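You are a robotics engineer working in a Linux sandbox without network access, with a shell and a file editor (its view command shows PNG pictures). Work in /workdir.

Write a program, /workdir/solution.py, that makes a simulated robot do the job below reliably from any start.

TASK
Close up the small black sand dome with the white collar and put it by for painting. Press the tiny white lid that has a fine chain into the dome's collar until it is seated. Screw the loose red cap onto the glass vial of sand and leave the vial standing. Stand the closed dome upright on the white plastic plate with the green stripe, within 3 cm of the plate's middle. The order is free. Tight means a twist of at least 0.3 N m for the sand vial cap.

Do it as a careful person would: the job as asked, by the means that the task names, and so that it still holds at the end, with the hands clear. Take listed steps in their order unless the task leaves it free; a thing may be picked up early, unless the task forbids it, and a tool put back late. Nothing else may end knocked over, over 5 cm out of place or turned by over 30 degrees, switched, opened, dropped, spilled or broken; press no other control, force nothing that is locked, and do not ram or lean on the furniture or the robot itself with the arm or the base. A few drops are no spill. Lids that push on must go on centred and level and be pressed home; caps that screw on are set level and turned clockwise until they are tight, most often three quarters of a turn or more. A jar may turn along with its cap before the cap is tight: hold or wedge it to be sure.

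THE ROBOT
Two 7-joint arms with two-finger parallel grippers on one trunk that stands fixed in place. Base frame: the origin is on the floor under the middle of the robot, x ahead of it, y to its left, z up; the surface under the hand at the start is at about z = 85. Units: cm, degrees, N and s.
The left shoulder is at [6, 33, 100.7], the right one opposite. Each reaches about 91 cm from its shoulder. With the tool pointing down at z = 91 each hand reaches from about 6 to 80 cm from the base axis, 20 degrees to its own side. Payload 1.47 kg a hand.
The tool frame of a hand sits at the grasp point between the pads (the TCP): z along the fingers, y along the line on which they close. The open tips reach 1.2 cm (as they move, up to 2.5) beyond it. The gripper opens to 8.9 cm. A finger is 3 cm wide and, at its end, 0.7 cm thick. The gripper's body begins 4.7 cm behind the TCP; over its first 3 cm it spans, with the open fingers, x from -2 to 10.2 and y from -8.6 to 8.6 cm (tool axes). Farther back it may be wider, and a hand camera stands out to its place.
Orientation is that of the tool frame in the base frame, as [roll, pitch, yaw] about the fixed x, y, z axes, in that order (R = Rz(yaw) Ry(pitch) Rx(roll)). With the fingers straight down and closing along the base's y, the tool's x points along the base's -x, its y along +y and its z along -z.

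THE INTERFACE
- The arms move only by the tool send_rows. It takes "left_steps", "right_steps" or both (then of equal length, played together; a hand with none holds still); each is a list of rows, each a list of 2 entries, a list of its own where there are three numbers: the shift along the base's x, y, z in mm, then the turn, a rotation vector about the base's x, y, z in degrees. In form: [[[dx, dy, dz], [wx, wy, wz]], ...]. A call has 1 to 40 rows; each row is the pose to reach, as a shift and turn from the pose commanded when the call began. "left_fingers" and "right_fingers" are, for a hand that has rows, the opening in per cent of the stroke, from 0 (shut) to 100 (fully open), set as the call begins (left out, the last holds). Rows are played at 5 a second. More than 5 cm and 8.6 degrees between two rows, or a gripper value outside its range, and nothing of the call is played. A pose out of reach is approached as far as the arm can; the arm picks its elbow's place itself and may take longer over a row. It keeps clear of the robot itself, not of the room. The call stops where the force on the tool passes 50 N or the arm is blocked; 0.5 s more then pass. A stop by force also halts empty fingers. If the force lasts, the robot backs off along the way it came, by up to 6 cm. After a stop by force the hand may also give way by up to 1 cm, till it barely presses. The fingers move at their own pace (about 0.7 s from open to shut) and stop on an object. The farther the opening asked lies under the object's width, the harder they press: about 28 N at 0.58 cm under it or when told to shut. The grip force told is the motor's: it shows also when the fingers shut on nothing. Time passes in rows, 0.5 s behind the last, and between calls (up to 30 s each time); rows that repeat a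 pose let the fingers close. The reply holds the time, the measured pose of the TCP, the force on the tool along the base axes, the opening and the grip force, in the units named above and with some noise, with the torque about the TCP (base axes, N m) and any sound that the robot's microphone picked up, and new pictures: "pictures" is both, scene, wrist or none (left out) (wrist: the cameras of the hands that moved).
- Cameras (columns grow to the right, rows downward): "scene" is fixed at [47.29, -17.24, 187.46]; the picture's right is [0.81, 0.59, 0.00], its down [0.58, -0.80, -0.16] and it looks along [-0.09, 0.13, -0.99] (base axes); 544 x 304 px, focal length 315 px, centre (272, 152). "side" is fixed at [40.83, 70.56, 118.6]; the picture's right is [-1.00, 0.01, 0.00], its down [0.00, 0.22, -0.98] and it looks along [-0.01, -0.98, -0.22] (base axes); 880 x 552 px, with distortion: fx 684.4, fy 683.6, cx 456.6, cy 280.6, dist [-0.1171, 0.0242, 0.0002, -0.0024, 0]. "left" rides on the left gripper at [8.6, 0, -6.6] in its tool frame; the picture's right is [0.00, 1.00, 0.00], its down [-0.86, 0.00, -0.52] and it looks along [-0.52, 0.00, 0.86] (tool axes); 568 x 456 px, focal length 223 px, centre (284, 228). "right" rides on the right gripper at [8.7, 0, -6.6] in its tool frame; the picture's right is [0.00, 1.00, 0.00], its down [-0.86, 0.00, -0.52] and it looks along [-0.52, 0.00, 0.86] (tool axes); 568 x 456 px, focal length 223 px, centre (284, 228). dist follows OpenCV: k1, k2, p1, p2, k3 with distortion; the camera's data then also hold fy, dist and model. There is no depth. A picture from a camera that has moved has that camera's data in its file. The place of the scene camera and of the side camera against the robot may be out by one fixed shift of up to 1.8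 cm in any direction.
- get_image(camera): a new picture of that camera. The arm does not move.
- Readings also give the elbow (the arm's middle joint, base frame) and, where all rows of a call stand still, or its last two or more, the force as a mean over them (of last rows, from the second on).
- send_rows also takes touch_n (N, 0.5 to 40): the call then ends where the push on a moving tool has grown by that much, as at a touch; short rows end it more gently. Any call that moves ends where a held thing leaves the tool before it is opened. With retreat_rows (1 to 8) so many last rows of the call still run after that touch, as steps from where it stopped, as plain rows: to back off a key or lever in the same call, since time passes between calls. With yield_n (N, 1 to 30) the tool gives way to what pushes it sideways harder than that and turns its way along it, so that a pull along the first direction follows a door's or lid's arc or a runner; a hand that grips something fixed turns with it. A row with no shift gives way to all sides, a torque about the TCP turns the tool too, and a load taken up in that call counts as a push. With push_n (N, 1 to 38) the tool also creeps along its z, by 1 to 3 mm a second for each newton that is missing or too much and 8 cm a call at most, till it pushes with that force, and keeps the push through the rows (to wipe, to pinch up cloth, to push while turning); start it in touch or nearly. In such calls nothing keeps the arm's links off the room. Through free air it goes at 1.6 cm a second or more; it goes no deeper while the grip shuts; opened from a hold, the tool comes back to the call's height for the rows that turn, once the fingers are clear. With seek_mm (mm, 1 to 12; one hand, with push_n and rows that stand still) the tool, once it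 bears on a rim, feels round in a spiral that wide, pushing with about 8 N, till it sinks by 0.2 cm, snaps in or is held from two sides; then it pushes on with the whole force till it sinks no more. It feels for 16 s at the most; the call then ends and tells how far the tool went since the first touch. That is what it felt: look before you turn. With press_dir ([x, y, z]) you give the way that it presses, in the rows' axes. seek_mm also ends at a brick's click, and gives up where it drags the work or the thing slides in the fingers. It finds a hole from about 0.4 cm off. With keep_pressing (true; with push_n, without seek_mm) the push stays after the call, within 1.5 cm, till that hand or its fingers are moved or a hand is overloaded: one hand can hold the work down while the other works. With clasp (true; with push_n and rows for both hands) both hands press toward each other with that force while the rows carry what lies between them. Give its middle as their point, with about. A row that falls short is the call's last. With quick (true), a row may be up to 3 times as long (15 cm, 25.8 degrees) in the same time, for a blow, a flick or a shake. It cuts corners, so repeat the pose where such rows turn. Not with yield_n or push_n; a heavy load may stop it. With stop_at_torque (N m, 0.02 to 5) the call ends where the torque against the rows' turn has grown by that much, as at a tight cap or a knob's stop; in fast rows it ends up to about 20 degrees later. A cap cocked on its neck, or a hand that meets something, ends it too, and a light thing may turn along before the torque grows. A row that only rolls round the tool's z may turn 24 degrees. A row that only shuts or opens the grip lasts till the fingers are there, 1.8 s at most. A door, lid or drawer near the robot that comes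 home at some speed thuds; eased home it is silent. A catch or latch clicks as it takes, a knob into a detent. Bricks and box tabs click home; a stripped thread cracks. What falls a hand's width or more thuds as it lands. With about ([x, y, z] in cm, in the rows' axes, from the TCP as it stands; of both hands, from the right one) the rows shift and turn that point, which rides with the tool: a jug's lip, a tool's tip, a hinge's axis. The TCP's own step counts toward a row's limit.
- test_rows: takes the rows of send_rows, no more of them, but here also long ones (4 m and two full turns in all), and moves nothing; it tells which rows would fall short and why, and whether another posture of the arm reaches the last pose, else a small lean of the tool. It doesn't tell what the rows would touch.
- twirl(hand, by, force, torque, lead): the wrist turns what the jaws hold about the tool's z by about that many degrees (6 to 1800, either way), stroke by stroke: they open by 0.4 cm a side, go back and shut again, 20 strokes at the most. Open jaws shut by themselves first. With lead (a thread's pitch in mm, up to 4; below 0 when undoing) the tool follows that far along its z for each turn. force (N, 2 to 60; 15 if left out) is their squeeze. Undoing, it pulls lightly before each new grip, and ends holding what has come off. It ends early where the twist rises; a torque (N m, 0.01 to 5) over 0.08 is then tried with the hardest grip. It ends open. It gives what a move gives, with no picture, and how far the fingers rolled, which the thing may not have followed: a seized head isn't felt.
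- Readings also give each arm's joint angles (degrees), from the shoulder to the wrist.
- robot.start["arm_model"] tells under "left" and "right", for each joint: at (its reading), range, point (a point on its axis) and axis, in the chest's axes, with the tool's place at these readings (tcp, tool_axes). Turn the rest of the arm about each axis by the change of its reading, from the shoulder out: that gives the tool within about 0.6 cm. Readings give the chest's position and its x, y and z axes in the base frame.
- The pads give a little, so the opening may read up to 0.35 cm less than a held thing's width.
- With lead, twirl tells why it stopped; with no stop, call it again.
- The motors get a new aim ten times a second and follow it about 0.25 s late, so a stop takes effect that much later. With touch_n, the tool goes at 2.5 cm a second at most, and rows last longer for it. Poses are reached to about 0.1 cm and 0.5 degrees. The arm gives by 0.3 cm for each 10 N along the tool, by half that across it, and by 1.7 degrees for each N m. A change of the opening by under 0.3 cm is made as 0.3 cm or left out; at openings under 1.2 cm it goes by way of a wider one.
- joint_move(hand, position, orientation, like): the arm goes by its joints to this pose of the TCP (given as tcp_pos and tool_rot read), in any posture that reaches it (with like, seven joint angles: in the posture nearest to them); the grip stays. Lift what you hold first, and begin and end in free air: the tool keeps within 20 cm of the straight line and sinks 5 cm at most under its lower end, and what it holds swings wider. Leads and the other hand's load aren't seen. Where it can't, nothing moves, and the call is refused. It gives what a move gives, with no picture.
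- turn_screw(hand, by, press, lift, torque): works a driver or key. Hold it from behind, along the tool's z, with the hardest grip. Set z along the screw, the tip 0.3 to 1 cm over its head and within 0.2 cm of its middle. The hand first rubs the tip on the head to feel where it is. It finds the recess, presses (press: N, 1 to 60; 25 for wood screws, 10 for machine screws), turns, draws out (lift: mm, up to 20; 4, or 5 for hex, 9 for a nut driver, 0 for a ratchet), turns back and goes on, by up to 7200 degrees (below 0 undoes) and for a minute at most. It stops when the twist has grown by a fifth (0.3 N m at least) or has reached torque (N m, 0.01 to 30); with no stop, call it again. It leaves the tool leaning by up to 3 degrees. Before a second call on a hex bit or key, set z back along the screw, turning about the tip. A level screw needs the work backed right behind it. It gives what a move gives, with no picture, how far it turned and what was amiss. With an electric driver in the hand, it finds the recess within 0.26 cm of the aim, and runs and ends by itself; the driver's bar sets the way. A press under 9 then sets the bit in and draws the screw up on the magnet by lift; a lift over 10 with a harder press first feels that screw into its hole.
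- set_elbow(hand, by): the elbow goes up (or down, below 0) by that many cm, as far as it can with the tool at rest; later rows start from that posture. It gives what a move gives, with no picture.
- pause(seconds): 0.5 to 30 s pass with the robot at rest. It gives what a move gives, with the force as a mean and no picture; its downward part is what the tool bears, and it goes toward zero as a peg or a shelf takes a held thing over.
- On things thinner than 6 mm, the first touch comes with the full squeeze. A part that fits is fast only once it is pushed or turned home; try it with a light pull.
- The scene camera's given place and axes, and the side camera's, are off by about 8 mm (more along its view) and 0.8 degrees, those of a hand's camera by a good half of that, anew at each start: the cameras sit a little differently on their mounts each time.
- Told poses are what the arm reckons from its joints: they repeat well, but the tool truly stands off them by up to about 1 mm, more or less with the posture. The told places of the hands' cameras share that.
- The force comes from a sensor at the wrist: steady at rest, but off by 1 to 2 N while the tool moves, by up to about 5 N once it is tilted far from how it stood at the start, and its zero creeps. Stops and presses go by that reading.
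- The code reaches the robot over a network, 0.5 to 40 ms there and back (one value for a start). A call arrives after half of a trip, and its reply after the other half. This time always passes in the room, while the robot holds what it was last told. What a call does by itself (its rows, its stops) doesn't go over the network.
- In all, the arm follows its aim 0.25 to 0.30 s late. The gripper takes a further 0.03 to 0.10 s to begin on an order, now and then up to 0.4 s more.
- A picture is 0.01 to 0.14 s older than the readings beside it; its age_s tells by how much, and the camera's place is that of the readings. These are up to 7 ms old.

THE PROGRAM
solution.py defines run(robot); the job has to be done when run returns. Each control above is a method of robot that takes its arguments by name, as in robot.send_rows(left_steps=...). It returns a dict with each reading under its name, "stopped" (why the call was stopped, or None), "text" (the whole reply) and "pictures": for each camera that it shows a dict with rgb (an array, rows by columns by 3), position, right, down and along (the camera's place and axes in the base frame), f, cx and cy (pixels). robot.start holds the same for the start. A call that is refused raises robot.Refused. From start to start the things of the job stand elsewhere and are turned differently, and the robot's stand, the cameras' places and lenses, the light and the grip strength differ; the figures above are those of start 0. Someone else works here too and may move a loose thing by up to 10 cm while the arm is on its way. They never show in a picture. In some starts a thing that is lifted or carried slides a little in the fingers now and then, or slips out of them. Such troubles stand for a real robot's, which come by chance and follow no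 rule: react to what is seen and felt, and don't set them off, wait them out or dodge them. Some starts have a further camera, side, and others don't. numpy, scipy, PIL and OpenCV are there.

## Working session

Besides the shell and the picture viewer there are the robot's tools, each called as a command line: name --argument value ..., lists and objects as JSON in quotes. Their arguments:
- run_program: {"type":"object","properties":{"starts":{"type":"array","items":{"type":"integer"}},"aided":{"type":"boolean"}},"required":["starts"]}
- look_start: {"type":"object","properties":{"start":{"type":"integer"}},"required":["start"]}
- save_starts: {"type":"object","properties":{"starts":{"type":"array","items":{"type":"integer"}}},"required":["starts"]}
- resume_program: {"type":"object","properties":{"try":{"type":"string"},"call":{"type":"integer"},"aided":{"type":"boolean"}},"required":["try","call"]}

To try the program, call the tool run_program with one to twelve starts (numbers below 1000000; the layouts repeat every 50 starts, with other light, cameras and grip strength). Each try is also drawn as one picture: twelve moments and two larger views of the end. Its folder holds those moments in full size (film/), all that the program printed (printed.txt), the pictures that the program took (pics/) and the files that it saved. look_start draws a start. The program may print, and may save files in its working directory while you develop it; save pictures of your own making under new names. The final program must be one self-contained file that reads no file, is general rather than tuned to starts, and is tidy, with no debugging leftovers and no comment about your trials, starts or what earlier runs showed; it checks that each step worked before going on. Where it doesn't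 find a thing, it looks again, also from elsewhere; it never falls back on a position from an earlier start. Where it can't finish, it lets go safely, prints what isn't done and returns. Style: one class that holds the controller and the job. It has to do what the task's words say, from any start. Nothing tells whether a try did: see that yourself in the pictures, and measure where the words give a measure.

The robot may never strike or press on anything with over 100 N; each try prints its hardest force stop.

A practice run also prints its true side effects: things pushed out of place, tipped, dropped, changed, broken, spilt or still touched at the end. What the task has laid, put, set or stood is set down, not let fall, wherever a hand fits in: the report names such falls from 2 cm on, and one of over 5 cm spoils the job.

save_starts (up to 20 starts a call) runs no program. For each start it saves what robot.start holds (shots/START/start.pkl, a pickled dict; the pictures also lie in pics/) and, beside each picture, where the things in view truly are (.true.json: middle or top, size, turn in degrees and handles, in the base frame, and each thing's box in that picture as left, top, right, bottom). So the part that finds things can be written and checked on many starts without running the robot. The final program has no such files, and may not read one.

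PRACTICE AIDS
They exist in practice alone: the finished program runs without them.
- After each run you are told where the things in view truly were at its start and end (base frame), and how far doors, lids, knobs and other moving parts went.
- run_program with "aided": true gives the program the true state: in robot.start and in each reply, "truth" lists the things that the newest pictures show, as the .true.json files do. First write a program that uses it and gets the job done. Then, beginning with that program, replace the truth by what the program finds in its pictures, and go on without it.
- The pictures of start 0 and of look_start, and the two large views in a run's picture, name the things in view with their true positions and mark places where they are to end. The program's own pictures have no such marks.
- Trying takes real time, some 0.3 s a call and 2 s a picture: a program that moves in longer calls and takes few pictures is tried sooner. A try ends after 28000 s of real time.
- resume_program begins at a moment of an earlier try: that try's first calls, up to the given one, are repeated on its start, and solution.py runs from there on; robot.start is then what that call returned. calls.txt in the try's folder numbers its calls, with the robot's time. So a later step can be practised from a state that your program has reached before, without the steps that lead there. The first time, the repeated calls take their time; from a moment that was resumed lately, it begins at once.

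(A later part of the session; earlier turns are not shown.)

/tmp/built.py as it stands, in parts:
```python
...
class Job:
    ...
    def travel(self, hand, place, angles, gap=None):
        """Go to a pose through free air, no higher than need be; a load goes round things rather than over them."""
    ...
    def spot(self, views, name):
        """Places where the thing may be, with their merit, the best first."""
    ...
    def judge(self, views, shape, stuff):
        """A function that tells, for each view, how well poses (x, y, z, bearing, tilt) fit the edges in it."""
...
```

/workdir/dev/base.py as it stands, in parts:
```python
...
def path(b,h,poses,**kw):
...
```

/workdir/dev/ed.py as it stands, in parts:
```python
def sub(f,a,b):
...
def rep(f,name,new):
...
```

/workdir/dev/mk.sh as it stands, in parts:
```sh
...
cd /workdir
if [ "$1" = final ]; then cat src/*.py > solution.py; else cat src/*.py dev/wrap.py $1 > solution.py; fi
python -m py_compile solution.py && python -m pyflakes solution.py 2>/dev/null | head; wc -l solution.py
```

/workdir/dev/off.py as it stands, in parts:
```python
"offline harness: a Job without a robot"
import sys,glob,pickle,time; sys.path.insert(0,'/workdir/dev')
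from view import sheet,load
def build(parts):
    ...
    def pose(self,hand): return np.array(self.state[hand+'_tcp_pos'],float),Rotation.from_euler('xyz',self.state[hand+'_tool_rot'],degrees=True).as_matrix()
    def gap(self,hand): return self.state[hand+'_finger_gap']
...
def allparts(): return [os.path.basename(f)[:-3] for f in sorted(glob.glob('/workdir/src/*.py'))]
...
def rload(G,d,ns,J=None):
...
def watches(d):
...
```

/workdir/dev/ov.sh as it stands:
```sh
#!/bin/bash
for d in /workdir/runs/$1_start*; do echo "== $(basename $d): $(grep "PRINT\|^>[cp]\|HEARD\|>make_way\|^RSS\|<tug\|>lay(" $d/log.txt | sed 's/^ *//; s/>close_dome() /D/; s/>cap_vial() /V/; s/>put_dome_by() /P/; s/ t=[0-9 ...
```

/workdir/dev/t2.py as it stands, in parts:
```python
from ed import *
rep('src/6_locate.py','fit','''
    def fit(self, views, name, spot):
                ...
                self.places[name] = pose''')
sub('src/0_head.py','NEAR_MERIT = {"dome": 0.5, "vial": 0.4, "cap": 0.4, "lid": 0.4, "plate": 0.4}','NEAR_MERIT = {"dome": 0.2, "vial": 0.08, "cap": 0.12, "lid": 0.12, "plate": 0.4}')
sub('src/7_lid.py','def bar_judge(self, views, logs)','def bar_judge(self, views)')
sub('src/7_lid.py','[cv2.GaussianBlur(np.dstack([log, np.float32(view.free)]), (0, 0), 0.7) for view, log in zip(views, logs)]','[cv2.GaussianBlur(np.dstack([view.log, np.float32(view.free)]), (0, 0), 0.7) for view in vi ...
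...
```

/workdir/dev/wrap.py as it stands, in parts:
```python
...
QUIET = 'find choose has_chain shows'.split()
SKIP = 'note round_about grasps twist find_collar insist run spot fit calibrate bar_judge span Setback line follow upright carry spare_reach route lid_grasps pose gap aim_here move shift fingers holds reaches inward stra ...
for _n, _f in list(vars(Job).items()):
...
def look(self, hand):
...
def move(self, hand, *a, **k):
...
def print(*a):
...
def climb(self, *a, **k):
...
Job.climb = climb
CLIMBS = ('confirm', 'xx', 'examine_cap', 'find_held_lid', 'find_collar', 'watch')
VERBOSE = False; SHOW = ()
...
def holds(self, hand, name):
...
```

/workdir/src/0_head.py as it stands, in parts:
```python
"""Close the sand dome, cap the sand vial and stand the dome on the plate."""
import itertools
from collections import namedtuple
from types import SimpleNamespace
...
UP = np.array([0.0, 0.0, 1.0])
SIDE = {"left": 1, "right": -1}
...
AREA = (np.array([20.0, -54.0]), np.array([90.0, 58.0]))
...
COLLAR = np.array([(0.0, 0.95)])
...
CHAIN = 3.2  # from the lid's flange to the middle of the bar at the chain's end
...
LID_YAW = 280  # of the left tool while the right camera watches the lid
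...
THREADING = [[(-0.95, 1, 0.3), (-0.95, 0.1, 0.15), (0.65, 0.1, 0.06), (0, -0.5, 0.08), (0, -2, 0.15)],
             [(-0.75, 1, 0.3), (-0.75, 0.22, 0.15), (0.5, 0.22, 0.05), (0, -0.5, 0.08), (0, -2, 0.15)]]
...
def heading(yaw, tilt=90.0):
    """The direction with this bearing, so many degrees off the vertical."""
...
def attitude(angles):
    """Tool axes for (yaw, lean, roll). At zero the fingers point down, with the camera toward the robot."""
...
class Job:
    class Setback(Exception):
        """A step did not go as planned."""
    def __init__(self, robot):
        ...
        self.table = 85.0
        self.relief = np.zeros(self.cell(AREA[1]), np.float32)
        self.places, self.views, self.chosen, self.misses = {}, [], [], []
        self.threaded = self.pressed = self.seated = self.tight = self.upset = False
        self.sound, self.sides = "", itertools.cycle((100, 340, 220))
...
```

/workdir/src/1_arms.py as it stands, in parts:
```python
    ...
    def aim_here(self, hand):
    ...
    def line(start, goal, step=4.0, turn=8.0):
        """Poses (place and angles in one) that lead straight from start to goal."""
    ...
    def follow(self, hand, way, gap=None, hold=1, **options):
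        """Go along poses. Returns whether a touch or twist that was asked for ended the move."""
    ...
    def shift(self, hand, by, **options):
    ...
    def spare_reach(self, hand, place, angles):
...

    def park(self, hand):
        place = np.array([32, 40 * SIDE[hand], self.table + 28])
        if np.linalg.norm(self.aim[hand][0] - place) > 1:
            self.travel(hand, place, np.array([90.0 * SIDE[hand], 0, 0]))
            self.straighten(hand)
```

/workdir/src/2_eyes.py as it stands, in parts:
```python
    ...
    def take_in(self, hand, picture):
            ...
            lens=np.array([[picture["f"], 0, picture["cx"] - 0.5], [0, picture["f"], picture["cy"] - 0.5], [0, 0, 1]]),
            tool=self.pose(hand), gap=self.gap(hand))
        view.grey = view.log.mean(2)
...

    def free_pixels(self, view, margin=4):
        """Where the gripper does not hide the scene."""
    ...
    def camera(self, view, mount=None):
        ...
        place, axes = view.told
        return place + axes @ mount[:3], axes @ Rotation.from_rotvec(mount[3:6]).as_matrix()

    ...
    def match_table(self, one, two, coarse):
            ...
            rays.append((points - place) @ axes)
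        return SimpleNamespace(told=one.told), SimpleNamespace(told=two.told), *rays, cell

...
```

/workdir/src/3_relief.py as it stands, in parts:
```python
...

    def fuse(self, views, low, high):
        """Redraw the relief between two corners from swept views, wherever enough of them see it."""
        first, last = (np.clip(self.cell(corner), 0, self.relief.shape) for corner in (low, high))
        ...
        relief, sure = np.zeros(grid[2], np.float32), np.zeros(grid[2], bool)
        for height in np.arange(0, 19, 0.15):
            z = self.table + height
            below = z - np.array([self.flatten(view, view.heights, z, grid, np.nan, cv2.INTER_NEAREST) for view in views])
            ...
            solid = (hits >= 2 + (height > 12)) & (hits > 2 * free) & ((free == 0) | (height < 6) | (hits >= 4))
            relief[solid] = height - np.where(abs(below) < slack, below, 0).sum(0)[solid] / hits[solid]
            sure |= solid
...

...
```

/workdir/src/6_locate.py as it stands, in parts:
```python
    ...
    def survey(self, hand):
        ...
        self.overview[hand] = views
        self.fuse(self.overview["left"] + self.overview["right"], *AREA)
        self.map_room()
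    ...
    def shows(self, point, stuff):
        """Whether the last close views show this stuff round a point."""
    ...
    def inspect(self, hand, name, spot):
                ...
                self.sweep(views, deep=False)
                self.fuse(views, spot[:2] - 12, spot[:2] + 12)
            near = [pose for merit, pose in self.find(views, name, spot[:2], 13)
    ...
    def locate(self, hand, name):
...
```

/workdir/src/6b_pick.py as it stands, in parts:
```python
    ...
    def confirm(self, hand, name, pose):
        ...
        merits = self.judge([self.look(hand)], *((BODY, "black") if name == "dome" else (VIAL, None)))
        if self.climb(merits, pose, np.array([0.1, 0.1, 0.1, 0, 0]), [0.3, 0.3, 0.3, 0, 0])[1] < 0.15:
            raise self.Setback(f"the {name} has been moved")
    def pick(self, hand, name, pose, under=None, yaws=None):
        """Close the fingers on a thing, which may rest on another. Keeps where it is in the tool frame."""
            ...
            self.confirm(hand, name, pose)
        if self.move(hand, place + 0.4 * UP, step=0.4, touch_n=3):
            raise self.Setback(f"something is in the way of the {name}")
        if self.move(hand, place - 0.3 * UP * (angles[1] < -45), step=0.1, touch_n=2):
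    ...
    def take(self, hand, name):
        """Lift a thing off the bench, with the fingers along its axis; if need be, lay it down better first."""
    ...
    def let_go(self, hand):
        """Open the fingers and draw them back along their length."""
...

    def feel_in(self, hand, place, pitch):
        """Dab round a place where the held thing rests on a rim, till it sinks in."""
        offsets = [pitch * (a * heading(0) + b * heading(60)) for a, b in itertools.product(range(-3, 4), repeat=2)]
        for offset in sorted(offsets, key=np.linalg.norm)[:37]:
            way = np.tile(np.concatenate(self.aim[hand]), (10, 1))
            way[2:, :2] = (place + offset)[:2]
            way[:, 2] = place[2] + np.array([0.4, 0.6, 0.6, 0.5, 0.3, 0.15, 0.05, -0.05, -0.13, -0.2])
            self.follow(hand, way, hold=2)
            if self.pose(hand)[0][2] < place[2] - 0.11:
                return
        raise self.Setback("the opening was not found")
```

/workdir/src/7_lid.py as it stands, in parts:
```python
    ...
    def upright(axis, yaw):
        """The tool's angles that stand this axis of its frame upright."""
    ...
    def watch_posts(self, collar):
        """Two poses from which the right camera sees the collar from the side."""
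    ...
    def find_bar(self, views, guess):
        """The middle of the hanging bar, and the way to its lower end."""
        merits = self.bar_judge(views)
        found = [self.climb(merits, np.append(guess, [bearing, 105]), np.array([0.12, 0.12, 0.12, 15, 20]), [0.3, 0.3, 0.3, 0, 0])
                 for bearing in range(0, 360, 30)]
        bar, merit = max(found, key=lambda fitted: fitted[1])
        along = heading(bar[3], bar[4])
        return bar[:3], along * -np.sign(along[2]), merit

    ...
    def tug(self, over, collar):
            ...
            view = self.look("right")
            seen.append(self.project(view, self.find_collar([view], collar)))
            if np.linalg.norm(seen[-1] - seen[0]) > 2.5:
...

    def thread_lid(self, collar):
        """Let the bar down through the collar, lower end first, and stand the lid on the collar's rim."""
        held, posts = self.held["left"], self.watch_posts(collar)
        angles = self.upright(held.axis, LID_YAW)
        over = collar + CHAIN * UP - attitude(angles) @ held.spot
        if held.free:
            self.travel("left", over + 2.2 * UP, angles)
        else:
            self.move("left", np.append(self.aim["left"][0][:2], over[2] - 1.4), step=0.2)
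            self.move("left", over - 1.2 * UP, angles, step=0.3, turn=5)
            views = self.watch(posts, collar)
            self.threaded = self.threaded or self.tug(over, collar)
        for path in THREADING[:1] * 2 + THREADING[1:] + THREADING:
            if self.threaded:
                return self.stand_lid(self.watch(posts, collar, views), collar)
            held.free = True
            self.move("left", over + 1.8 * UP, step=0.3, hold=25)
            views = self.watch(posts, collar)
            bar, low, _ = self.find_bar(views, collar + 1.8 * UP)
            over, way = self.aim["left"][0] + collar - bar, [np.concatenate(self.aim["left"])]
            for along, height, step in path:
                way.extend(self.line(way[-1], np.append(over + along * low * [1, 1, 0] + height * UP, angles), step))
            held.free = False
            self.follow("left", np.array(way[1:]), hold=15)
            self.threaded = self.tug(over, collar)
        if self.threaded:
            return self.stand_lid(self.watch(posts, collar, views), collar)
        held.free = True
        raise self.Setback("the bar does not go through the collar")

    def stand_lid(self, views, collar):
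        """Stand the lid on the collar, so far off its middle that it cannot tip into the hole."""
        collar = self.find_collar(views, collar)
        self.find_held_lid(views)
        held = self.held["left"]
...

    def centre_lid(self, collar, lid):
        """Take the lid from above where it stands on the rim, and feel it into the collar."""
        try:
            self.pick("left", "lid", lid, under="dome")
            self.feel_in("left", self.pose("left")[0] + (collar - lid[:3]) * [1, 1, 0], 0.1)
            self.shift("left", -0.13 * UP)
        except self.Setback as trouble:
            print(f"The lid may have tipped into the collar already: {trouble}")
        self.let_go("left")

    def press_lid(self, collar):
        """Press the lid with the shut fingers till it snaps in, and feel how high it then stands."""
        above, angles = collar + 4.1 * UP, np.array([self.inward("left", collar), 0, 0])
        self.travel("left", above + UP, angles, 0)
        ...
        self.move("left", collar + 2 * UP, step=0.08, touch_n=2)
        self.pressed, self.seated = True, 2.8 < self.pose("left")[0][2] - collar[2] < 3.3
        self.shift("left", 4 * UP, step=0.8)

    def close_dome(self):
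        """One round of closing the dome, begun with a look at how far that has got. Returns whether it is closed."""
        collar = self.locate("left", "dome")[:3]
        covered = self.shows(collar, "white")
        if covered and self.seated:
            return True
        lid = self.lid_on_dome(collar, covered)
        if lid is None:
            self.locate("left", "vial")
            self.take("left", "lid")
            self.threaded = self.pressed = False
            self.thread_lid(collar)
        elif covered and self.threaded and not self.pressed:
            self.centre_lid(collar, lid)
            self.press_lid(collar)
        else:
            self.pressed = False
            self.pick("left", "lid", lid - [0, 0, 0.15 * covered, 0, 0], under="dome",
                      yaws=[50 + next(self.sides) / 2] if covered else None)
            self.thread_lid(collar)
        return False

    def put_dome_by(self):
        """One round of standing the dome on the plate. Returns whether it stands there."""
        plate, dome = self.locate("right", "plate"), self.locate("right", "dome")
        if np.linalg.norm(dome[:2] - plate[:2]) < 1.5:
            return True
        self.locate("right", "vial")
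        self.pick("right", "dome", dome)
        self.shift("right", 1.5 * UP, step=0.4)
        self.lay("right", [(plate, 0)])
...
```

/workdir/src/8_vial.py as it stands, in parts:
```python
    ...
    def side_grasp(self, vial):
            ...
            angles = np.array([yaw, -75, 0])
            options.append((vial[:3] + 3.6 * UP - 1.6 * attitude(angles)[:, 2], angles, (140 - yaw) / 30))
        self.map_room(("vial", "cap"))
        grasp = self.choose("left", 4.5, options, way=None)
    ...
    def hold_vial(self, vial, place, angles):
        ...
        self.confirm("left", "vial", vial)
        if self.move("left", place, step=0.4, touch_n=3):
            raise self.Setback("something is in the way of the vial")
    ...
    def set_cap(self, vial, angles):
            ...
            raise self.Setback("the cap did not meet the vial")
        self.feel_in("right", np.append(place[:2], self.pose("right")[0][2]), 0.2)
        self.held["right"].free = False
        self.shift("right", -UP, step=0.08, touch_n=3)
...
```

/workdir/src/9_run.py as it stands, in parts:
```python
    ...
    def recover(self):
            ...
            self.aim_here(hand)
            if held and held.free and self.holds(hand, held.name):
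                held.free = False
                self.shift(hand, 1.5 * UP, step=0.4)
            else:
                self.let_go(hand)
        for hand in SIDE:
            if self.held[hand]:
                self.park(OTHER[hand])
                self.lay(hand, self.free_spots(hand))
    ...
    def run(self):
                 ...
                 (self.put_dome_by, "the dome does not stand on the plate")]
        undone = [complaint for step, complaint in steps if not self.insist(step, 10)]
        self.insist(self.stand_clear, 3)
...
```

```bash
cd /workdir; cat > /tmp/e.py <<'E'
import sys; sys.path.insert(0,'/workdir/dev')
from ed import *
sub('src/0_head.py','import itertools\n','import contextlib\nimport itertools\n')
f='src/3_relief.py'
sub(f,'''    def fuse(self, views, low, high):
        """Redraw the relief between two corners from swept views, wherever enough of them see it."""''',
'''    def fuse(self, views, low, high, growth):
        """Redraw the relief between two corners, wherever enough swept views see it; it may rise by so much."""''')
sub(f,'''        for height in np.arange(0, 19, 0.15):
''','''        ceiling = ndimage.maximum_filter(self.relief[window], 5) + growth
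        for height in np.arange(0, 19, 0.15):
''')
sub(f,'''            relief[solid] = height -''','''            solid &= height < ceiling
            relief[solid] = height -''')
f='src/6_locate.py'
sub(f,'self.overview["right"], *AREA)','self.overview["right"], *AREA, 20)')
sub(f,'spot[:2] - 12, spot[:2] + 12)','spot[:2] - 12, spot[:2] + 12, 2)')
f='src/6b_pick.py'
sub(f,'[0.3, 0.3, 0.3, 0, 0])[1] < 0.15:','[0.3, 0.3, 0.3, 0, 0])[1] < 0.2:')
sub(f,'step=0.4, touch_n=3):\n            raise self.Setback(f"something is in the way of the {name}")','step=0.4, touch_n=4):\n            raise self.Setback(f"something is in the way of the {name}")')
rep(f,'feel_in','''
    def feel_in(self, hand, place, pitch):
        """Dab round a place where the held thing rests on a rim, on two grids. Returns whether it sank in."""
        grid = np.array([a * heading(0) + b * heading(60) for a, b in itertools.product(range(-3, 4), repeat=2)])
        between = grid + heading(30) / np.sqrt(3)
        for offset in sorted(grid, key=np.linalg.norm)[:19] + sorted(between, key=np.linalg.norm)[:27]:
            way = np.tile(np.concatenate(self.aim[hand]), (10, 1))
            way[2:, :2] = (place + pitch * offset)[:2]
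            way[:, 2] = place[2] + np.array([0.4, 0.6, 0.6, 0.5, 0.3, 0.15, 0.05, -0.05, -0.13, -0.2])
            self.follow(hand, way, hold=2)
            if self.pose(hand)[0][2] < place[2] - 0.11:
                return True
        self.shift(hand, 0.8 * UP, step=0.4)
        return False
''')
f='src/8_vial.py'
sub(f,'''        self.feel_in("right", np.append(place[:2], self.pose("right")[0][2]), 0.2)
''','''        if not self.feel_in("right", np.append(place[:2], self.pose("right")[0][2]), 0.2):
            raise self.Setback("the cap does not go over the vial's neck")
''')
sub(f,'''            options.append((vial[:3] + 3.6 * UP - 1.6 * attitude(angles)[:, 2], angles, (140 - yaw) / 30))
''','''            place = vial[:3] + 3.6 * UP - 1.6 * attitude(angles)[:, 2]
            cramped = max(0, self.spare_reach("left", place + 6 * heading(yaw), angles) - 33)
            options.append((place, angles, (140 - yaw) / 30 + cramped / 2))
''')
sub(f,'place, step=0.4, touch_n=3):','place, step=0.4, touch_n=6):')
f='src/7_lid.py'
rep(f,'watch','''
    def watch(self, posts, earlier=()):
        """Pictures from the posts and from the left hand, with the cameras' places shifted as for earlier ones."""
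        order, views = sorted(range(2), key=lambda k: abs(posts[k][1][0] - self.aim["right"][1][0])), {}
        for k in order:
            if np.linalg.norm(self.aim["right"][0] - posts[k][0]) > 0.1:
                self.travel("right", *posts[k], 0)
            views[k] = self.look("right")
        views = [views[0], views[1], self.look("left")]
        for view in views:
            view.free = self.free_pixels(view, 1)
        for view, before in zip(views, earlier):
            view.drift = before.drift
        return views

    def align(self, views, collar):
        """Shift the cameras' places till the views agree on the collar. Returns where that is."""
        found, _ = self.find_collar(views[:2], collar, 0.6)
        if np.linalg.norm((found - collar)[:2]) > 0.55:
            collar = np.append(found[:2], collar[2])
        for view in views:
            found, merit = self.find_collar([view], collar)
            if merit > 0.35:
                view.drift = collar - found
            elif view.hand == "right":
                raise self.Setback("the dome is not where it was")
        return collar
''')
rep(f,'find_collar','''
    def find_collar(self, views, collar, doubt=0.17):
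        found, merit = self.climb(self.judge(views, COLLAR, "white"), np.append(collar, [0, 0]),
                                  np.array([doubt, doubt, 0.15, 0, 0]), 0.004 / np.array([doubt, doubt, 0.15, 1, 1]) ** 2)
        return found[:3], merit
''')
sub(f,'self.find_collar([view], collar)))','self.find_collar([view], collar)[0]))')
sub(f,'''        collar = self.find_collar(views, collar)
''','''        collar, _ = self.find_collar(views, collar)
''')
rep(f,'thread_lid','''
    def thread_lid(self, collar):
        """Let the bar down through the collar, lower end first, and stand the lid on the collar's rim."""
        held, posts = self.held["left"], self.watch_posts(collar)
        angles = self.upright(held.axis, LID_YAW)
        over = collar + CHAIN * UP - attitude(angles) @ held.spot
        if held.free:
            self.travel("left", over + 2.2 * UP, angles)
        else:
            self.move("left", np.append(self.aim["left"][0][:2], over[2] - 1.4), step=0.2)
            self.move("left", over - 1.2 * UP, angles, step=0.3, turn=5)
            views = self.watch(posts)
            collar = self.align(views, collar)
            self.threaded = self.threaded or self.tug(over, collar)
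        paths = iter(THREADING[:1] * 2 + THREADING[1:] + THREADING)
        while not self.threaded:
            held.free, path = True, next(paths, None)
            if path is None:
                raise self.Setback("the bar does not go through the collar")
            self.move("left", over + 1.8 * UP, step=0.3, hold=25)
            views = self.watch(posts)
            collar = self.align(views, collar)
            bar, low = self.find_bar(views, self.aim["left"][0] + attitude(angles) @ held.spot - CHAIN * UP)
            over, way = self.aim["left"][0] + collar - bar, [np.concatenate(self.aim["left"])]
            for along, height, step in path:
                way.extend(self.line(way[-1], np.append(over + along * low * [1, 1, 0] + height * UP, angles), step))
            held.free = False
            self.follow("left", np.array(way[1:]), hold=15)
            self.threaded = self.tug(over, collar)
        self.stand_lid(self.watch(posts, views), collar)
''')
sub(f,'''        bar, merit = max(found, key=lambda fitted: fitted[1])
        along = heading(bar[3], bar[4])
        return bar[:3], along * -np.sign(along[2]), merit''','''        bar, _ = max(found, key=lambda fitted: fitted[1])
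        along = heading(bar[3], bar[4])
        return bar[:3], along * -np.sign(along[2])''')
sub(f,'np.array([0.12, 0.12, 0.12, 15, 20]), [0.3, 0.3, 0.3, 0, 0])','np.array([0.18, 0.18, 0.18, 15, 20]), [0.2, 0.2, 0.2, 0, 0])')
rep(f,'centre_lid','''
    def centre_lid(self, collar, lid):
        """Take the lid from above where it stands on the rim, and feel it into the collar, or else put it back."""
        self.pick("left", "lid", lid, under="dome")
        start = self.pose("left")[0]
        if self.feel_in("left", start + (collar - lid[:3]) * [1, 1, 0], 0.1):
            self.shift("left", -0.13 * UP)
            self.let_go("left")
            return
        self.move("left", start + 0.6 * UP, step=0.2)
        self.move("left", start, step=0.1)
        raise self.Setback("the lid does not go into the collar")
''')
rep(f,'close_dome','''
    def close_dome(self):
        """One round of closing the dome, begun with a look at how far that has got. Returns whether it is closed."""
        collar = self.locate("left", "dome")[:3]
        covered = self.shows(collar, "white")
        if covered and self.seated:
            return True
        lid = self.lid_on_dome(collar, covered)
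        if lid is None:
            self.locate("left", "vial")
            self.take("left", "lid")
            self.threaded, self.tried = False, []
            self.thread_lid(collar)
        elif not (covered and self.threaded):
            self.pick("left", "lid", lid, under="dome")
            self.thread_lid(collar)
        else:
            standing = np.linalg.norm(lid[:2] - collar[:2]) > 0.17
            if standing and self.tried[-2:] != ["centre"] * 2:
                self.tried.append("centre")
                self.centre_lid(collar, lid)
            elif self.tried[-1:] == ["press"]:
                self.tried.append("lift")
                self.pick("left", "lid", np.append(lid[:2], [collar[2] + 0.55, 0, 0]), "dome", [50 + next(self.sides) / 2])
                self.thread_lid(collar)
                return False
            self.tried.append("press")
            self.press_lid(collar)
        return False
''')
sub(f,'self.pressed, self.seated = True, 2.8 <','self.seated = 2.8 <')
sub('src/0_head.py','''        self.places, self.views, self.chosen, self.misses = {}, [], [], []
        self.threaded = self.pressed = self.seated''','''        self.places, self.views, self.chosen, self.misses, self.tried = {}, [], [], [], []
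        self.threaded = self.seated''')
f='src/2_eyes.py'
sub(f,'tool=self.pose(hand), gap=self.gap(hand))','tool=self.pose(hand), gap=self.gap(hand), drift=0)')
sub(f,'return place + axes @ mount[:3], axes','return place + view.drift + axes @ mount[:3], axes')
sub(f,'return SimpleNamespace(told=one.told), SimpleNamespace(told=two.told), *rays, cell','return *(SimpleNamespace(told=view.told, drift=0) for view in (one, two)), *rays, cell')
f='src/1_arms.py'
rep(f,'straighten','''
    def straighten(self, hand, place, angles):
        """Go by the joints to the usual posture: the elbow over the line from shoulder to hand, no joint near its end."""
        inward = self.inward(hand, place)
        like = [180 - inward, 10, 0, 100, 0, 90, np.clip(SIDE[hand] * angles[0] - inward, -170, 170)]
        with contextlib.suppress(self.robot.Refused):
            self.state = self.robot.joint_move(
                hand=hand, position=place.tolist(), like=[float(angle) for angle in like],
                orientation=Rotation.from_matrix(attitude(angles)).as_euler("xyz", degrees=True).tolist())
            self.aim[hand] = place, angles
            if self.state["stopped"]:
                self.aim_here(hand)

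    def unwind(self, hand):
        """Free an arm whose wrist has flipped or that has run into the end of a joint."""
        joints, (place, angles) = np.array(self.state[hand + "_joint angles"]), self.aim[hand]
        if joints[5] < 0 or abs(joints[::2]).max() > 170:
            with contextlib.suppress(self.Setback):
                self.move(hand, np.append(place[:2], self.table + 27), angles - [30 * np.sign(joints[6]) * SIDE[hand], 0, 0])
            self.straighten(hand, *self.rest(hand))

    def rest(self, hand):
        return np.array([32, 40 * SIDE[hand], self.table + 28]), np.array([90.0 * SIDE[hand], 0, 0])
''')
rep(f,'park','''
    def park(self, hand):
        place, angles = self.rest(hand)
        if np.linalg.norm(self.aim[hand][0] - place) > 1:
            self.travel(hand, place, angles)
            joints = self.state[hand + "_joint angles"]
            if abs(joints[2]) > 25 or joints[5] < 0:
                self.straighten(hand, place, angles)
''')
f='src/9_run.py'
sub(f,'''            if held and held.free and self.holds(hand, held.name):
                held.free = False
                self.shift(hand, 1.5 * UP, step=0.4)
            else:
                self.let_go(hand)
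''','''            if held and held.free and self.holds(hand, held.name):
                held.free = False
                self.shift(hand, 1.5 * UP, step=0.4)
            else:
                with contextlib.suppress(self.Setback):
                    self.let_go(hand)
                self.unwind(hand)
''')
sub(f,'self.insist(step, 10)','self.insist(step, 15)')
sub('dev/wrap.py',"SKIP = 'note","SKIP = 'rest carried orient_cap note")
sub('dev/wrap.py',"'find_collar', 'watch')","'align')")
sub('dev/wrap.py',"'xx', ","'find_bar_x', ")
E
python /tmp/e.py; dev/mk.sh; cd dev; cat > t.py <<'E'
from off import *
import re
G=build(allparts())
for d in sorted(os.path.basename(f) for f in glob.glob('/workdir/runs/046*')):
    for W in [w for w in watches(d) if not w[2]][:2]:
        J,V=rload(G,d,W[0])
        for v in V: v.free=J.free_pixels(v,1)
        c=J.align(V,W[1]); T=V[0].T
        if 'lid chain toggle' not in T: print(d,W[1],c); continue
        g=np.array(T['chained dome lid']['centre'])+[0,0,-3.0]
        bar,low=J.find_bar(V,g+[.15,-.15,.1])
        print(d,W[1],c,T['sand dome']['centre'],'rel',bar-c,np.array(T['lid chain toggle']['centre'])-T['sand dome']['centre']-[0,0,2.15],low,(low@T['lid chain toggle']['axis']).round(2))
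E
python t.py
```

```text
1340 solution.py
046_start1 [55.79 11.72 89.36] [55.79 11.72 89.36] [55.9, 11.8, 87.2] rel [-0.06 -0.29  1.94] [-0.1  -0.4   1.95] [ 0.88  0.39 -0.26] -0.82
046_start11 [39.55 -3.45 89.29] [39.55 -3.45 89.29] [39.6, -3.4, 87.2] rel [ 0.08 -0.31  1.82] [ 0.1  -0.2   1.75] [ 0.83  0.47 -0.29] -0.77
046_start13 [43.79 -2.15 89.34] [43.15 -2.89 89.34] [43.1, -2.9, 87.2] rel [0.54 1.06 1.8 ] [0.5  1.   1.85] [ 0.85 -0.46 -0.27] 0.83
046_start13 [43.79 -2.15 89.34] [43.15 -2.9  89.34] [43.1, -2.9, 87.2] rel [0.31 1.35 1.73] [0.3  1.1  1.85] [ 0.88 -0.4  -0.26] 0.82
046_start14 [30.97  1.23 89.28] [30.97  1.23 89.28] [31.0, 1.3, 87.2] rel [-0.11 -0.13  1.89] [ 0.   -0.3   1.85] [ 0.89  0.38 -0.23] -0.85
046_start14 [31.31  0.4  89.36] [31.31  0.4  89.36] [31.3, 0.5, 87.2] rel [ 0.05  0.13 -0.54] [ 0.3  -0.2  -0.95] [-0.96 -0.21 -0.2 ] 0.36
046_start22 [ 45.04 -11.55  89.39] [ 45.04 -11.55  89.39] [45.0, -11.7, 87.2] rel [-0.16  0.03  1.65] [-0.2   0.1   1.65] [-0.79  0.61 -0.07] -0.99
046_start5 [54.35 -1.15 89.36] [54.35 -1.15 89.36] [54.4, -1.1, 87.2] rel [-0.08 -0.04  2.17] [-0.1   0.1   1.75] [-0.14  0.98 -0.14] -0.86
```

run_program --starts '[5,54,56,57,58,59,60,62]' --aided true

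```text
start 5: the program ran to its end; ended at 682 s after 271 calls; force stops 0; side effects: none; picture: runs/047_start5/film.png
truly, at the start (base frame, cm): sand dome middle [57.2, -5.8, 87.2], turned 63.0 degrees; sand vial middle [51.2, -13.2, 88.3], turned -29.0 degrees; styrene plate middle [44.3, -27.5, 85.2], turned -175.0 degrees; sand vial cap middle [56.0, -23.0, 85.5], turned -90.0 degrees; pin vice middle [61.7, -15.3, 85.4], turned 84.0 degrees; fine paint brush middle [64.9, -27.4, 85.3], turned 82.0 degrees
truly, at the end (base frame, cm): sand dome middle [44.2, -27.6, 87.5], turned 68.0 degrees; sand vial middle [51.1, -13.2, 88.3], turned -28.0 degrees; styrene plate middle [44.3, -27.5, 85.2], turned -175.0 degrees; chained dome lid middle [44.2, -27.5, 89.5], turned -124.0 degrees; sand vial cap middle [51.1, -13.2, 91.4], turned -71.0 degrees; needle file middle [61.7, 33.5, 85.1], turned -86.0 degrees; lid blank middle [63.0, 44.0, 85.5], turned -90.0 degrees; lid blank middle [64.5, 48.5, 85.5], turned -90.0 degrees; sanding block middle [66.0, -45.0, 86.5], turned -82.0 degrees; raw lid casting middle [63.0, 53.5, 85.7], turned -90.0 degrees; fine paint brush middle [64.9, -27.4, 85.3], turned 82.0 degrees
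truly, parts that move: lid chain toggle turns from 0 (shut) to 110 (open) degrees: -9.2 at the start, -12.9 to 24.6 on the way, -4.1 at the end; smokebox door turns from 0 (shut) to 100 (open) degrees: 0 at the start, 0 to 0 on the way, 0 at the end; leading wheels turns from 0 (shut) to 360 (open) degrees: -0 at the start, -0 to -0 on the way, -0 at the end; parts box lid turns from 0 (shut) to 105 (open) degrees: -0 at the start, -0 to -0 on the way, -0 at the end; second lid chain link turns from 0 (shut) to 110 (open) degrees: 0.4 at the start, 0 to 0.4 on the way, 0 at the end; first lid chain link turns from 0 (shut) to 110 (open) degrees: -42.5 at the start, -43.1 to -42.5 on the way, -42.6 at the end
All done.

start 54: the program ran to its end; ended at 1376 s after 637 calls; force stops 0; side effects: none; picture: runs/047_start54/film.png
truly, at the start (base frame, cm): sand dome middle [54.8, 8.5, 87.2], turned -120.0 degrees; sand vial middle [42.8, -21.9, 88.3], turned 72.0 degrees; styrene plate middle [44.4, -5.7, 85.2], turned 5.0 degrees; sand vial cap middle [56.0, -18.0, 85.5], turned -90.0 degrees; brass wire offcut middle [61.0, 1.5, 85.2], turned -88.0 degrees; pin vice middle [61.7, -10.3, 85.4], turned 84.0 degrees; needle file middle [61.7, 38.5, 85.1], turned -86.0 degrees; ruled memo pad middle [69.7, 18.5, 85.2], turned -128.0 degrees; fine paint brush middle [64.9, -22.4, 85.3], turned 82.0 degrees; red marking pen middle [68.7, 27.6, 85.3], turned 136.0 degrees; steam dome middle [74.4, 15.6, 89.4], turned -124.0 degrees; lid chain toggle middle [71.9, 20.4, 85.6], turned to -9.2 degrees (shut 0.0, open 110.0)
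truly, at the end (base frame, cm): sand dome middle [57.7, 15.8, 87.2], turned -123.0 degrees; sand vial middle [42.7, -21.9, 88.3], turned 71.0 degrees; styrene plate middle [44.4, -5.7, 85.2], turned 5.0 degrees; sand vial cap middle [42.7, -21.9, 91.4], turned 45.0 degrees; needle file middle [61.7, 38.5, 85.1], turned -86.0 degrees; chained dome lid middle [57.6, 15.8, 89.2], turned -118.0 degrees; sanding block middle [66.0, -40.0, 86.5], turned -82.0 degrees; lid chain toggle middle [57.5, 15.6, 86.3], turned to -44.7 degrees (shut 0.0, open 110.0)
truly, parts that move: lid chain toggle turns from 0 (shut) to 110 (open) degrees: -9.2 at the start, -44.7 to 10.9 on the way, -44.7 at the end; smokebox door turns from 0 (shut) to 100 (open) degrees: 0 at the start, 0 to 0 on the way, 0 at the end; first driving wheels turns from 0 (shut) to 360 (open) degrees: -0 at the start, -0 to -0 on the way, -0 at the end; parts box lid turns from 0 (shut) to 105 (open) degrees: -0 at the start, -0 to -0 on the way, -0 at the end; first lid chain link turns from 0 (shut) to 110 (open) degrees: -46.7 at the start, -49 to -46.7 on the way, -46.7 at the end; second lid chain link turns from 0 (shut) to 110 (open) degrees: -0 at the start, -0 to -0 on the way, 0 at the end
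Not done: the dome does not stand on the plate.

start 56: the program ran to its end; ended at 719 s after 298 calls; force stops 0; side effects: none; picture: runs/047_start56/film.png
truly, at the start (base frame, cm): sand dome middle [52.3, 4.6, 87.2], turned -109.0 degrees; sand vial middle [41.9, 1.8, 88.3], turned 29.0 degrees; styrene plate middle [35.5, 14.5, 85.2], turned -54.0 degrees; sand vial cap middle [51.0, -13.0, 85.5], turned -90.0 degrees; pin vice middle [56.7, -5.3, 85.4], turned 84.0 degrees; brass wire offcut middle [56.0, 6.5, 85.2], turned -88.0 degrees; fine paint brush middle [60.0, -17.3, 85.3], turned 82.0 degrees; ruled memo pad middle [64.7, 23.5, 85.2], turned -128.0 degrees; red marking pen middle [63.7, 32.6, 85.3], turned 136.0 degrees; needle file middle [56.7, 43.5, 85.1], turned -86.0 degrees; steam dome middle [69.4, 20.6, 89.4], turned -124.0 degrees; lid chain toggle middle [66.9, 25.5, 85.6], turned to -9.2 degrees (shut 0.0, open 110.0); glue cap middle [72.2, 28.7, 92.0], turned -78.0 degrees; soft dusting brush middle [64.5, -19.0, 85.5], turned 96.0 degrees; chained dome lid middle [68.6, 26.3, 86.0], turned 19.0 degrees; small parts bag middle [67.4, 31.4, 85.2]
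truly, at the end (base frame, cm): sand dome middle [35.6, 14.5, 87.5], turned -105.0 degrees; sand vial middle [41.8, 1.7, 88.3], turned 29.0 degrees; styrene plate middle [35.5, 14.5, 85.2], turned -54.0 degrees; chained dome lid middle [35.6, 14.5, 89.5], turned -117.0 degrees; lid chain toggle middle [35.5, 14.3, 86.6], turned to -45.0 degrees (shut 0.0, open 110.0); needle file middle [56.7, 43.5, 85.1], turned -86.0 degrees; sanding block middle [61.0, -35.0, 86.5], turned -82.0 degrees; silicone lid mould middle [63.0, 45.0, 86.6], turned -90.0 degrees; red marking pen middle [63.7, 32.6, 85.3], turned 136.0 degrees; lid blank middle [59.5, 58.5, 85.5], turned -90.0 degrees; bench rag middle [64.3, -52.2, 85.1], its own corners [[56.7, -44.6, 85.1], [57.8, -60.3, 85.2], [71.6, -59.7, 85.1], [70.4, -44.0, 85.1]], 100% lying open; raw lid casting middle [58.0, 63.5, 85.7], turned -90.0 degrees; fine paint brush middle [60.0, -17.3, 85.3], turned 82.0 degrees
truly, parts that move: lid chain toggle turns from 0 (shut) to 110 (open) degrees: -9.2 at the start, -45 to 15 on the way, -45 at the end; smokebox door turns from 0 (shut) to 100 (open) degrees: 0 at the start, 0 to 0 on the way, 0 at the end; near coupling rod turns from 0 (shut) to 360 (open) degrees: 0 at the start, 0 to 0 on the way, 0 at the end; first driving wheels turns from 0 (shut) to 360 (open) degrees: -0 at the start, -0 to -0 on the way, -0 at the end; parts box lid turns from 0 (shut) to 105 (open) degrees: -0 at the start, -0 to -0 on the way, -0 at the end; second lid chain link turns from 0 (shut) to 110 (open) degrees: 0.1 at the start, -0.5 to 0.1 on the way, -0.5 at the end; first lid chain link turns from 0 (shut) to 110 (open) degrees: -45.5 at the start, -47.5 to -44.1 on the way, -44.1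 at the end
All done.

start 57: the program ran to its end; ended at 599 s after 246 calls; force stops 0; side effects: none; picture: runs/047_start57/film.png
truly, at the start (base frame, cm): sand dome middle [46.4, -1.7, 87.2], turned -150.0 degrees; sand vial middle [47.5, 5.9, 88.3], turned 42.0 degrees; styrene plate middle [47.7, -21.4, 85.2], turned -87.0 degrees; sand vial cap middle [56.0, -18.0, 85.5], turned -90.0 degrees; pin vice middle [61.7, -10.3, 85.4], turned 84.0 degrees; ruled memo pad middle [69.7, 18.5, 85.2], turned -128.0 degrees; fine paint brush middle [64.9, -22.4, 85.3], turned 82.0 degrees; needle file middle [61.7, 38.5, 85.1], turned -86.0 degrees; red marking pen middle [68.7, 27.6, 85.3], turned 136.0 degrees; steam dome middle [74.4, 15.6, 89.4], turned -124.0 degrees
truly, at the end (base frame, cm): sand dome middle [47.6, -21.3, 87.5], turned -146.0 degrees; sand vial middle [47.4, 5.8, 88.3], turned 42.0 degrees; styrene plate middle [47.7, -21.4, 85.2], turned -87.0 degrees; chained dome lid middle [47.6, -21.4, 89.5], turned -112.0 degrees; needle file middle [61.7, 38.5, 85.1], turned -86.0 degrees; lid blank middle [63.0, 49.0, 85.5], turned -90.0 degrees; sanding block middle [66.0, -40.0, 86.5], turned -82.0 degrees; sand vial cap middle [47.4, 5.8, 91.4], turned -131.0 degrees; lid blank middle [64.5, 53.5, 85.5], turned -90.0 degrees; silicone lid mould middle [68.0, 40.0, 86.6], turned -90.0 degrees
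truly, parts that move: lid chain toggle turns from 0 (shut) to 110 (open) degrees: -9.2 at the start, -10 to 28.9 on the way, 2 at the end; smokebox door turns from 0 (shut) to 100 (open) degrees: 0 at the start, 0 to 0 on the way, 0 at the end; first driving wheels turns from 0 (shut) to 360 (open) degrees: -0 at the start, -0 to -0 on the way, -0 at the end; parts box lid turns from 0 (shut) to 105 (open) degrees: -0 at the start, -0 to -0 on the way, -0 at the end; first lid chain link turns from 0 (shut) to 110 (open) degrees: -38 at the start, -38.4 to -36.4 on the way, -38.4 at the end; second lid chain link turns from 0 (shut) to 110 (open) degrees: -0.1 at the start, -0.1 to -0.1 on the way, -0.1 at the end; third lid chain link turns from 0 (shut) to 110 (open) degrees: 0 at the start, 0 to 0.5 on the way, -0 at the end; fourth lid chain link turns from 0 (shut) to 110 (open) degrees: 0.1 at the start, 0 to 0.1 on the way, 0 at the end
All done.

start 58: the program ran to its end; ended at 657 s after 273 calls; force stops 0; side effects: none; picture: runs/047_start58/film.png
truly, at the start (base frame, cm): sand dome middle [38.4, -0.3, 87.2], turned 150.0 degrees; sand vial middle [45.3, 1.3, 88.3], turned -165.0 degrees; styrene plate middle [33.8, -26.3, 85.2], turned 89.0 degrees; sand vial cap middle [51.0, -23.0, 85.5], turned -90.0 degrees; pin vice middle [56.7, -15.3, 85.4], turned 84.0 degrees; brass wire offcut middle [56.0, -3.5, 85.2], turned -88.0 degrees; ruled memo pad middle [64.7, 13.5, 85.2], turned -128.0 degrees; fine paint brush middle [59.9, -27.3, 85.3], turned 82.0 degrees; steam dome middle [69.4, 10.6, 89.4], turned -124.0 degrees; red marking pen middle [63.7, 22.6, 85.3], turned 136.0 degrees; needle file middle [56.7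, 33.5, 85.1], turned -86.0 degrees; lid chain toggle middle [66.9, 15.4, 85.6], turned to -9.2 degrees (shut 0.0, open 110.0); glue cap middle [72.2, 18.7, 92.0], turned -78.0 degrees; chained dome lid middle [68.6, 16.3, 86.0], turned 19.0 degrees; engine black jar lid middle [70.0, -18.0, 88.8], turned -90.0 degrees; small parts bag middle [67.4, 21.4, 85.2]
truly, at the end (base frame, cm): sand dome middle [33.8, -26.3, 87.5], turned 145.0 degrees; sand vial middle [45.2, 1.3, 88.3], turned -165.0 degrees; styrene plate middle [33.8, -26.3, 85.2], turned 89.0 degrees; chained dome lid middle [33.8, -26.3, 89.5], turned -114.0 degrees; lid chain toggle middle [33.6, -26.4, 86.5], turned to -0.5 degrees (shut 0.0, open 110.0); needle file middle [56.7, 33.5, 85.1], turned -86.0 degrees; sanding block middle [61.0, -45.0, 86.5], turned -82.0 degrees; fine paint brush middle [59.9, -27.3, 85.3], turned 82.0 degrees; silicone lid mould middle [63.0, 35.0, 86.6], turned -90.0 degrees; part-a bottle cap middle [71.5, 45.0, 95.8], turned -80.0 degrees; soft dusting brush middle [64.5, -29.0, 85.5], turned 96.0 degrees; pin vice middle [56.7, -15.3, 85.4], turned 84.0 degrees; mixing cup middle [61.0, 62.5, 87.4], turned -90.0 degrees
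truly, parts that move: lid chain toggle turns from 0 (shut) to 110 (open) degrees: -9.2 at the start, -27.4 to 18.2 on the way, -0.5 at the end; parts box lid turns from 0 (shut) to 105 (open) degrees: -0 at the start, -0 to -0 on the way, -0 at the end; smokebox door turns from 0 (shut) to 100 (open) degrees: 0 at the start, 0 to 0 on the way, 0 at the end; leading wheels turns from 0 (shut) to 360 (open) degrees: -0 at the start, -0 to -0 on the way, -0 at the end; first driving wheels turns from 0 (shut) to 360 (open) degrees: -0 at the start, -0 to -0 on the way, -0 at the end; first lid chain link turns from 0 (shut) to 110 (open) degrees: -47.3 at the start, -51.6 to -47.1 on the way, -47.1 at the end
All done.

start 59: the program ran to its end; ended at 614 s after 254 calls; force stops 0; side effects: none; picture: runs/047_start59/film.png
truly, at the start (base frame, cm): sand dome middle [38.9, 7.4, 87.2], turned -53.0 degrees; sand vial middle [51.8, -17.5, 88.3], turned -66.0 degrees; styrene plate middle [46.0, -33.7, 85.2], turned -55.0 degrees; sand vial cap middle [51.0, -23.0, 85.5], turned -90.0 degrees; pin vice middle [56.7, -15.3, 85.4], turned 84.0 degrees; brass wire offcut middle [56.0, -3.5, 85.2], turned -88.0 degrees; fine paint brush middle [59.9, -27.3, 85.3], turned 82.0 degrees; ruled memo pad middle [64.7, 13.5, 85.2], turned -128.0 degrees; steam dome middle [69.4, 10.6, 89.4], turned -124.0 degrees; soft dusting brush middle [64.5, -29.0, 85.5], turned 96.0 degrees; red marking pen middle [63.7, 22.6, 85.3], turned 136.0 degrees; lid chain toggle middle [66.9, 15.4, 85.6], turned to -9.2 degrees (shut 0.0, open 110.0); needle file middle [56.7, 33.5, 85.1], turned -86.0 degrees; glue cap middle [72.2, 18.7, 92.0], turned -78.0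 degrees; chained dome lid middle [68.6, 16.3, 86.0], turned 19.0 degrees; engine black jar lid middle [70.0, -18.0, 88.8], turned -90.0 degrees
truly, at the end (base frame, cm): sand dome middle [46.0, -33.6, 87.5], turned -60.0 degrees; sand vial middle [51.8, -17.3, 88.3], turned -75.0 degrees; styrene plate middle [46.1, -33.7, 85.2], turned -54.0 degrees; chained dome lid middle [46.0, -33.7, 89.5], turned -114.0 degrees; lid chain toggle middle [45.8, -33.8, 86.5], turned to 1.0 degrees (shut 0.0, open 110.0); sand vial cap middle [51.8, -17.3, 91.4], turned -112.0 degrees; needle file middle [56.7, 33.5, 85.1], turned -86.0 degrees; sanding block middle [61.0, -45.0, 86.5], turned -82.0 degrees; fine paint brush middle [59.9, -27.3, 85.3], turned 82.0 degrees; soft dusting brush middle [64.5, -29.0, 85.5], turned 96.0 degrees; pin vice middle [56.7, -15.3, 85.4], turned 84.0 degrees
truly, parts that move: lid chain toggle turns from 0 (shut) to 110 (open) degrees: -9.2 at the start, -21.1 to 18.9 on the way, 1 at the end; parts box lid turns from 0 (shut) to 105 (open) degrees: -0 at the start, -0 to -0 on the way, -0 at the end; smokebox door turns from 0 (shut) to 100 (open) degrees: 0 at the start, 0 to 0 on the way, 0 at the end; locomotive bell turns from 0 (shut) to 50 (open) degrees: 0 at the start, 0 to 0 on the way, 0 at the end; leading wheels turns from 0 (shut) to 360 (open) degrees: -0 at the start, -0 to -0 on the way, -0 at the end; first lid chain link turns from 0 (shut) to 110 (open) degrees: -50.3 at the start, -66.7 to -50.3 on the way, -51.6 at the end; second lid chain link turns from 0 (shut) to 110 (open) degrees: 0.4 at the start, -0 to 0.4 on the way, -0 at the end
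All done.

start 60: the program ran to its end; ended at 587 s after 245 calls; force stops 0; side effects: none; picture: runs/047_start60/film.png
truly, at the start (base frame, cm): sand dome middle [49.4, 4.7, 87.2], turned 146.0 degrees; sand vial middle [53.0, -12.8, 88.3], turned 22.0 degrees; styrene plate middle [50.4, -31.8, 85.2], turned -170.0 degrees; sand vial cap middle [56.0, -23.0, 85.5], turned -90.0 degrees; brass wire offcut middle [61.0, -3.5, 85.2], turned -88.0 degrees
truly, at the end (base frame, cm): sand dome middle [50.5, -31.8, 87.5], turned 144.0 degrees; sand vial middle [52.9, -12.8, 88.3], turned 21.0 degrees; styrene plate middle [50.4, -31.8, 85.2], turned -169.0 degrees; chained dome lid middle [50.4, -31.8, 89.5], turned -112.0 degrees; lid chain toggle middle [50.3, -31.9, 86.5], turned to 0.3 degrees (shut 0.0, open 110.0); sand vial cap middle [52.9, -12.8, 91.4], turned -95.0 degrees; needle file middle [61.7, 33.5, 85.1], turned -86.0 degrees; lid blank middle [63.0, 44.0, 85.5], turned -90.0 degrees; lid blank middle [64.5, 48.5, 85.5], turned -90.0 degrees; sanding block middle [66.0, -45.0, 86.5], turned -82.0 degrees; raw lid casting middle [63.0, 53.5, 85.7], turned -90.0 degrees; fine paint brush middle [65.0, -27.3, 85.3], turned 82.0 degrees
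truly, parts that move: lid chain toggle turns from 0 (shut) to 110 (open) degrees: -9.2 at the start, -38.3 to 4.5 on the way, 0.3 at the end; smokebox door turns from 0 (shut) to 100 (open) degrees: 0 at the start, 0 to 0 on the way, 0 at the end; leading wheels turns from 0 (shut) to 360 (open) degrees: -0 at the start, -0 to -0 on the way, -0 at the end; parts box lid turns from 0 (shut) to 105 (open) degrees: -0 at the start, -0 to -0 on the way, -0 at the end; first lid chain link turns from 0 (shut) to 110 (open) degrees: -47.2 at the start, -53.8 to -47.2 on the way, -47.2 at the end
All done.

start 62: the program ran to its end; ended at 811 s after 346 calls; force stops 0; side effects: none; picture: runs/047_start62/film.png
truly, at the start (base frame, cm): sand dome middle [38.4, 14.4, 87.2], turned 119.0 degrees; sand vial middle [43.5, 1.6, 88.3], turned 83.0 degrees; styrene plate middle [36.2, -10.4, 85.2], turned -174.0 degrees; sand vial cap middle [51.0, -13.0, 85.5], turned -90.0 degrees; pin vice middle [56.7, -5.3, 85.4], turned 84.0 degrees; fine paint brush middle [59.9, -17.3, 85.3], turned 82.0 degrees; soft dusting brush middle [64.5, -19.0, 85.5], turned 96.0 degrees; engine black jar lid middle [70.0, -8.0, 88.8], turned -90.0 degrees; sanding block middle [61.0, -35.0, 86.5], turned -82.0 degrees; engine black paint jar middle [70.0, -8.0, 87.0], turned -90.0 degrees
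truly, at the end (base frame, cm): sand dome middle [36.6, -10.4, 87.5], turned 122.0 degrees; sand vial middle [43.5, 1.6, 88.3], turned 83.0 degrees; styrene plate middle [36.3, -10.4, 85.2], turned -174.0 degrees; needle file middle [56.7, 43.5, 85.1], turned -86.0 degrees; chained dome lid middle [36.5, -10.3, 89.5], turned 22.0 degrees; sanding block middle [61.0, -35.0, 86.5], turned -82.0 degrees; lid blank middle [58.0, 54.0, 85.5], turned -90.0 degrees; silicone lid mould middle [63.0, 45.0, 86.6], turned -90.0 degrees; red marking pen middle [63.7, 32.6, 85.3], turned 136.0 degrees; lid blank middle [59.5, 58.5, 85.5], turned -90.0 degrees; bench rag middle [64.3, -52.3, 85.1], its own corners [[56.7, -44.6, 85.1], [57.8, -60.4, 85.2], [71.5, -59.7, 85.1], [70.4, -44.0, 85.1]], 100% lying open; raw lid casting middle [58.0, 63.5, 85.7], turned -90.0 degrees; fine paint brush middle [59.9, -17.3, 85.3], turned 82.0 degrees
truly, parts that move: locomotive bell turns from 0 (shut) to 50 (open) degrees: 0 at the start, 0 to 0 on the way, 0 at the end; smokebox door turns from 0 (shut) to 100 (open) degrees: 0 at the start, 0 to 0 on the way, 0 at the end; parts box lid turns from 0 (shut) to 105 (open) degrees: -0 at the start, -0 to -0 on the way, -0 at the end; lid chain toggle turns from 0 (shut) to 110 (open) degrees: -9.2 at the start, -67.3 to 10.9 on the way, 8 at the end
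All done.
```

```bash
cd /workdir; dev/ov.sh 047
```

```text
== 047_start5: D#24 tugT D#86 HEARD snap D#134 V#142 >make_way() #148 lay#169 V#173 V#247 P#253 All done. RSS 297 CPU 97.991000096 
== 047_start54: D#27 tugT D#87 HEARD snap D#114 V#122 Setback: (right hand): the held thing left the tool V#144 HEARD thud Setback: (right hand): the held thing left the tool V#168 lay#190 lay#207 V#278 P#284 Setback: the dome is out of reach P#310 Setback: the dome is out of reach P#334 Setback: the dome is out of reach P#356 Setback: the dome is out of reach P#380 Setback: the dome is out of reach P#402 Setback: the dome is out of reach P#427 Setback: the dome is out of reach P#449 Setback: the dome is out of reach P#474 Setback: the dome is out of reach P#497 Setback: the dome is out of reach P#520 Setback: the dome is out of reach P#542 Setback: the dome is out of reach P#567 Setback: the dome is out of reach P#590 Setback: the dome is out of reach P#614 Setback: the dome is out of reach Not done: the dome does not stand on the plate. RSS 296 CPU 123.747029189 
== 047_start56: D#29 tugT D#85 Setback: (left hand): the held thing left the tool D#100 D#121 Setback: the fingers missed the lid D#135 HEARD snap D#156 V#164 V#243 P#249 lay#277 P#281 All done. RSS 298 CPU 93.032565815 
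== 047_start57: D#28 tugT D#82 HEARD snap D#108 V#116 V#191 P#197 lay#225 P#229 All done. RSS 298 CPU 86.030700231 
== 047_start58: D#25 tugT D#87 HEARD snap D#130 V#138 V#213 P#219 lay#251 P#255 All done. RSS 298 CPU 88.306304382 
== 047_start59: D#24 tugT D#88 HEARD snap D#112 V#120 V#199 P#205 lay#235 P#239 All done. RSS 297 CPU 90.886938255 
== 047_start60: D#24 tugT D#80 HEARD snap D#104 V#112 V#189 P#195 lay#225 P#229 All done. RSS 298 CPU 80.906534489 
== 047_start62: D#30 Setback: (left hand): the held thing left the tool D#70 tugT D#133 HEARD snap D#152 V#160 Setback: (right hand): the held thing left the tool V#184 V#289 P#295 lay#326 P#330 All done. RSS 296 CPU 119.176595512 
```

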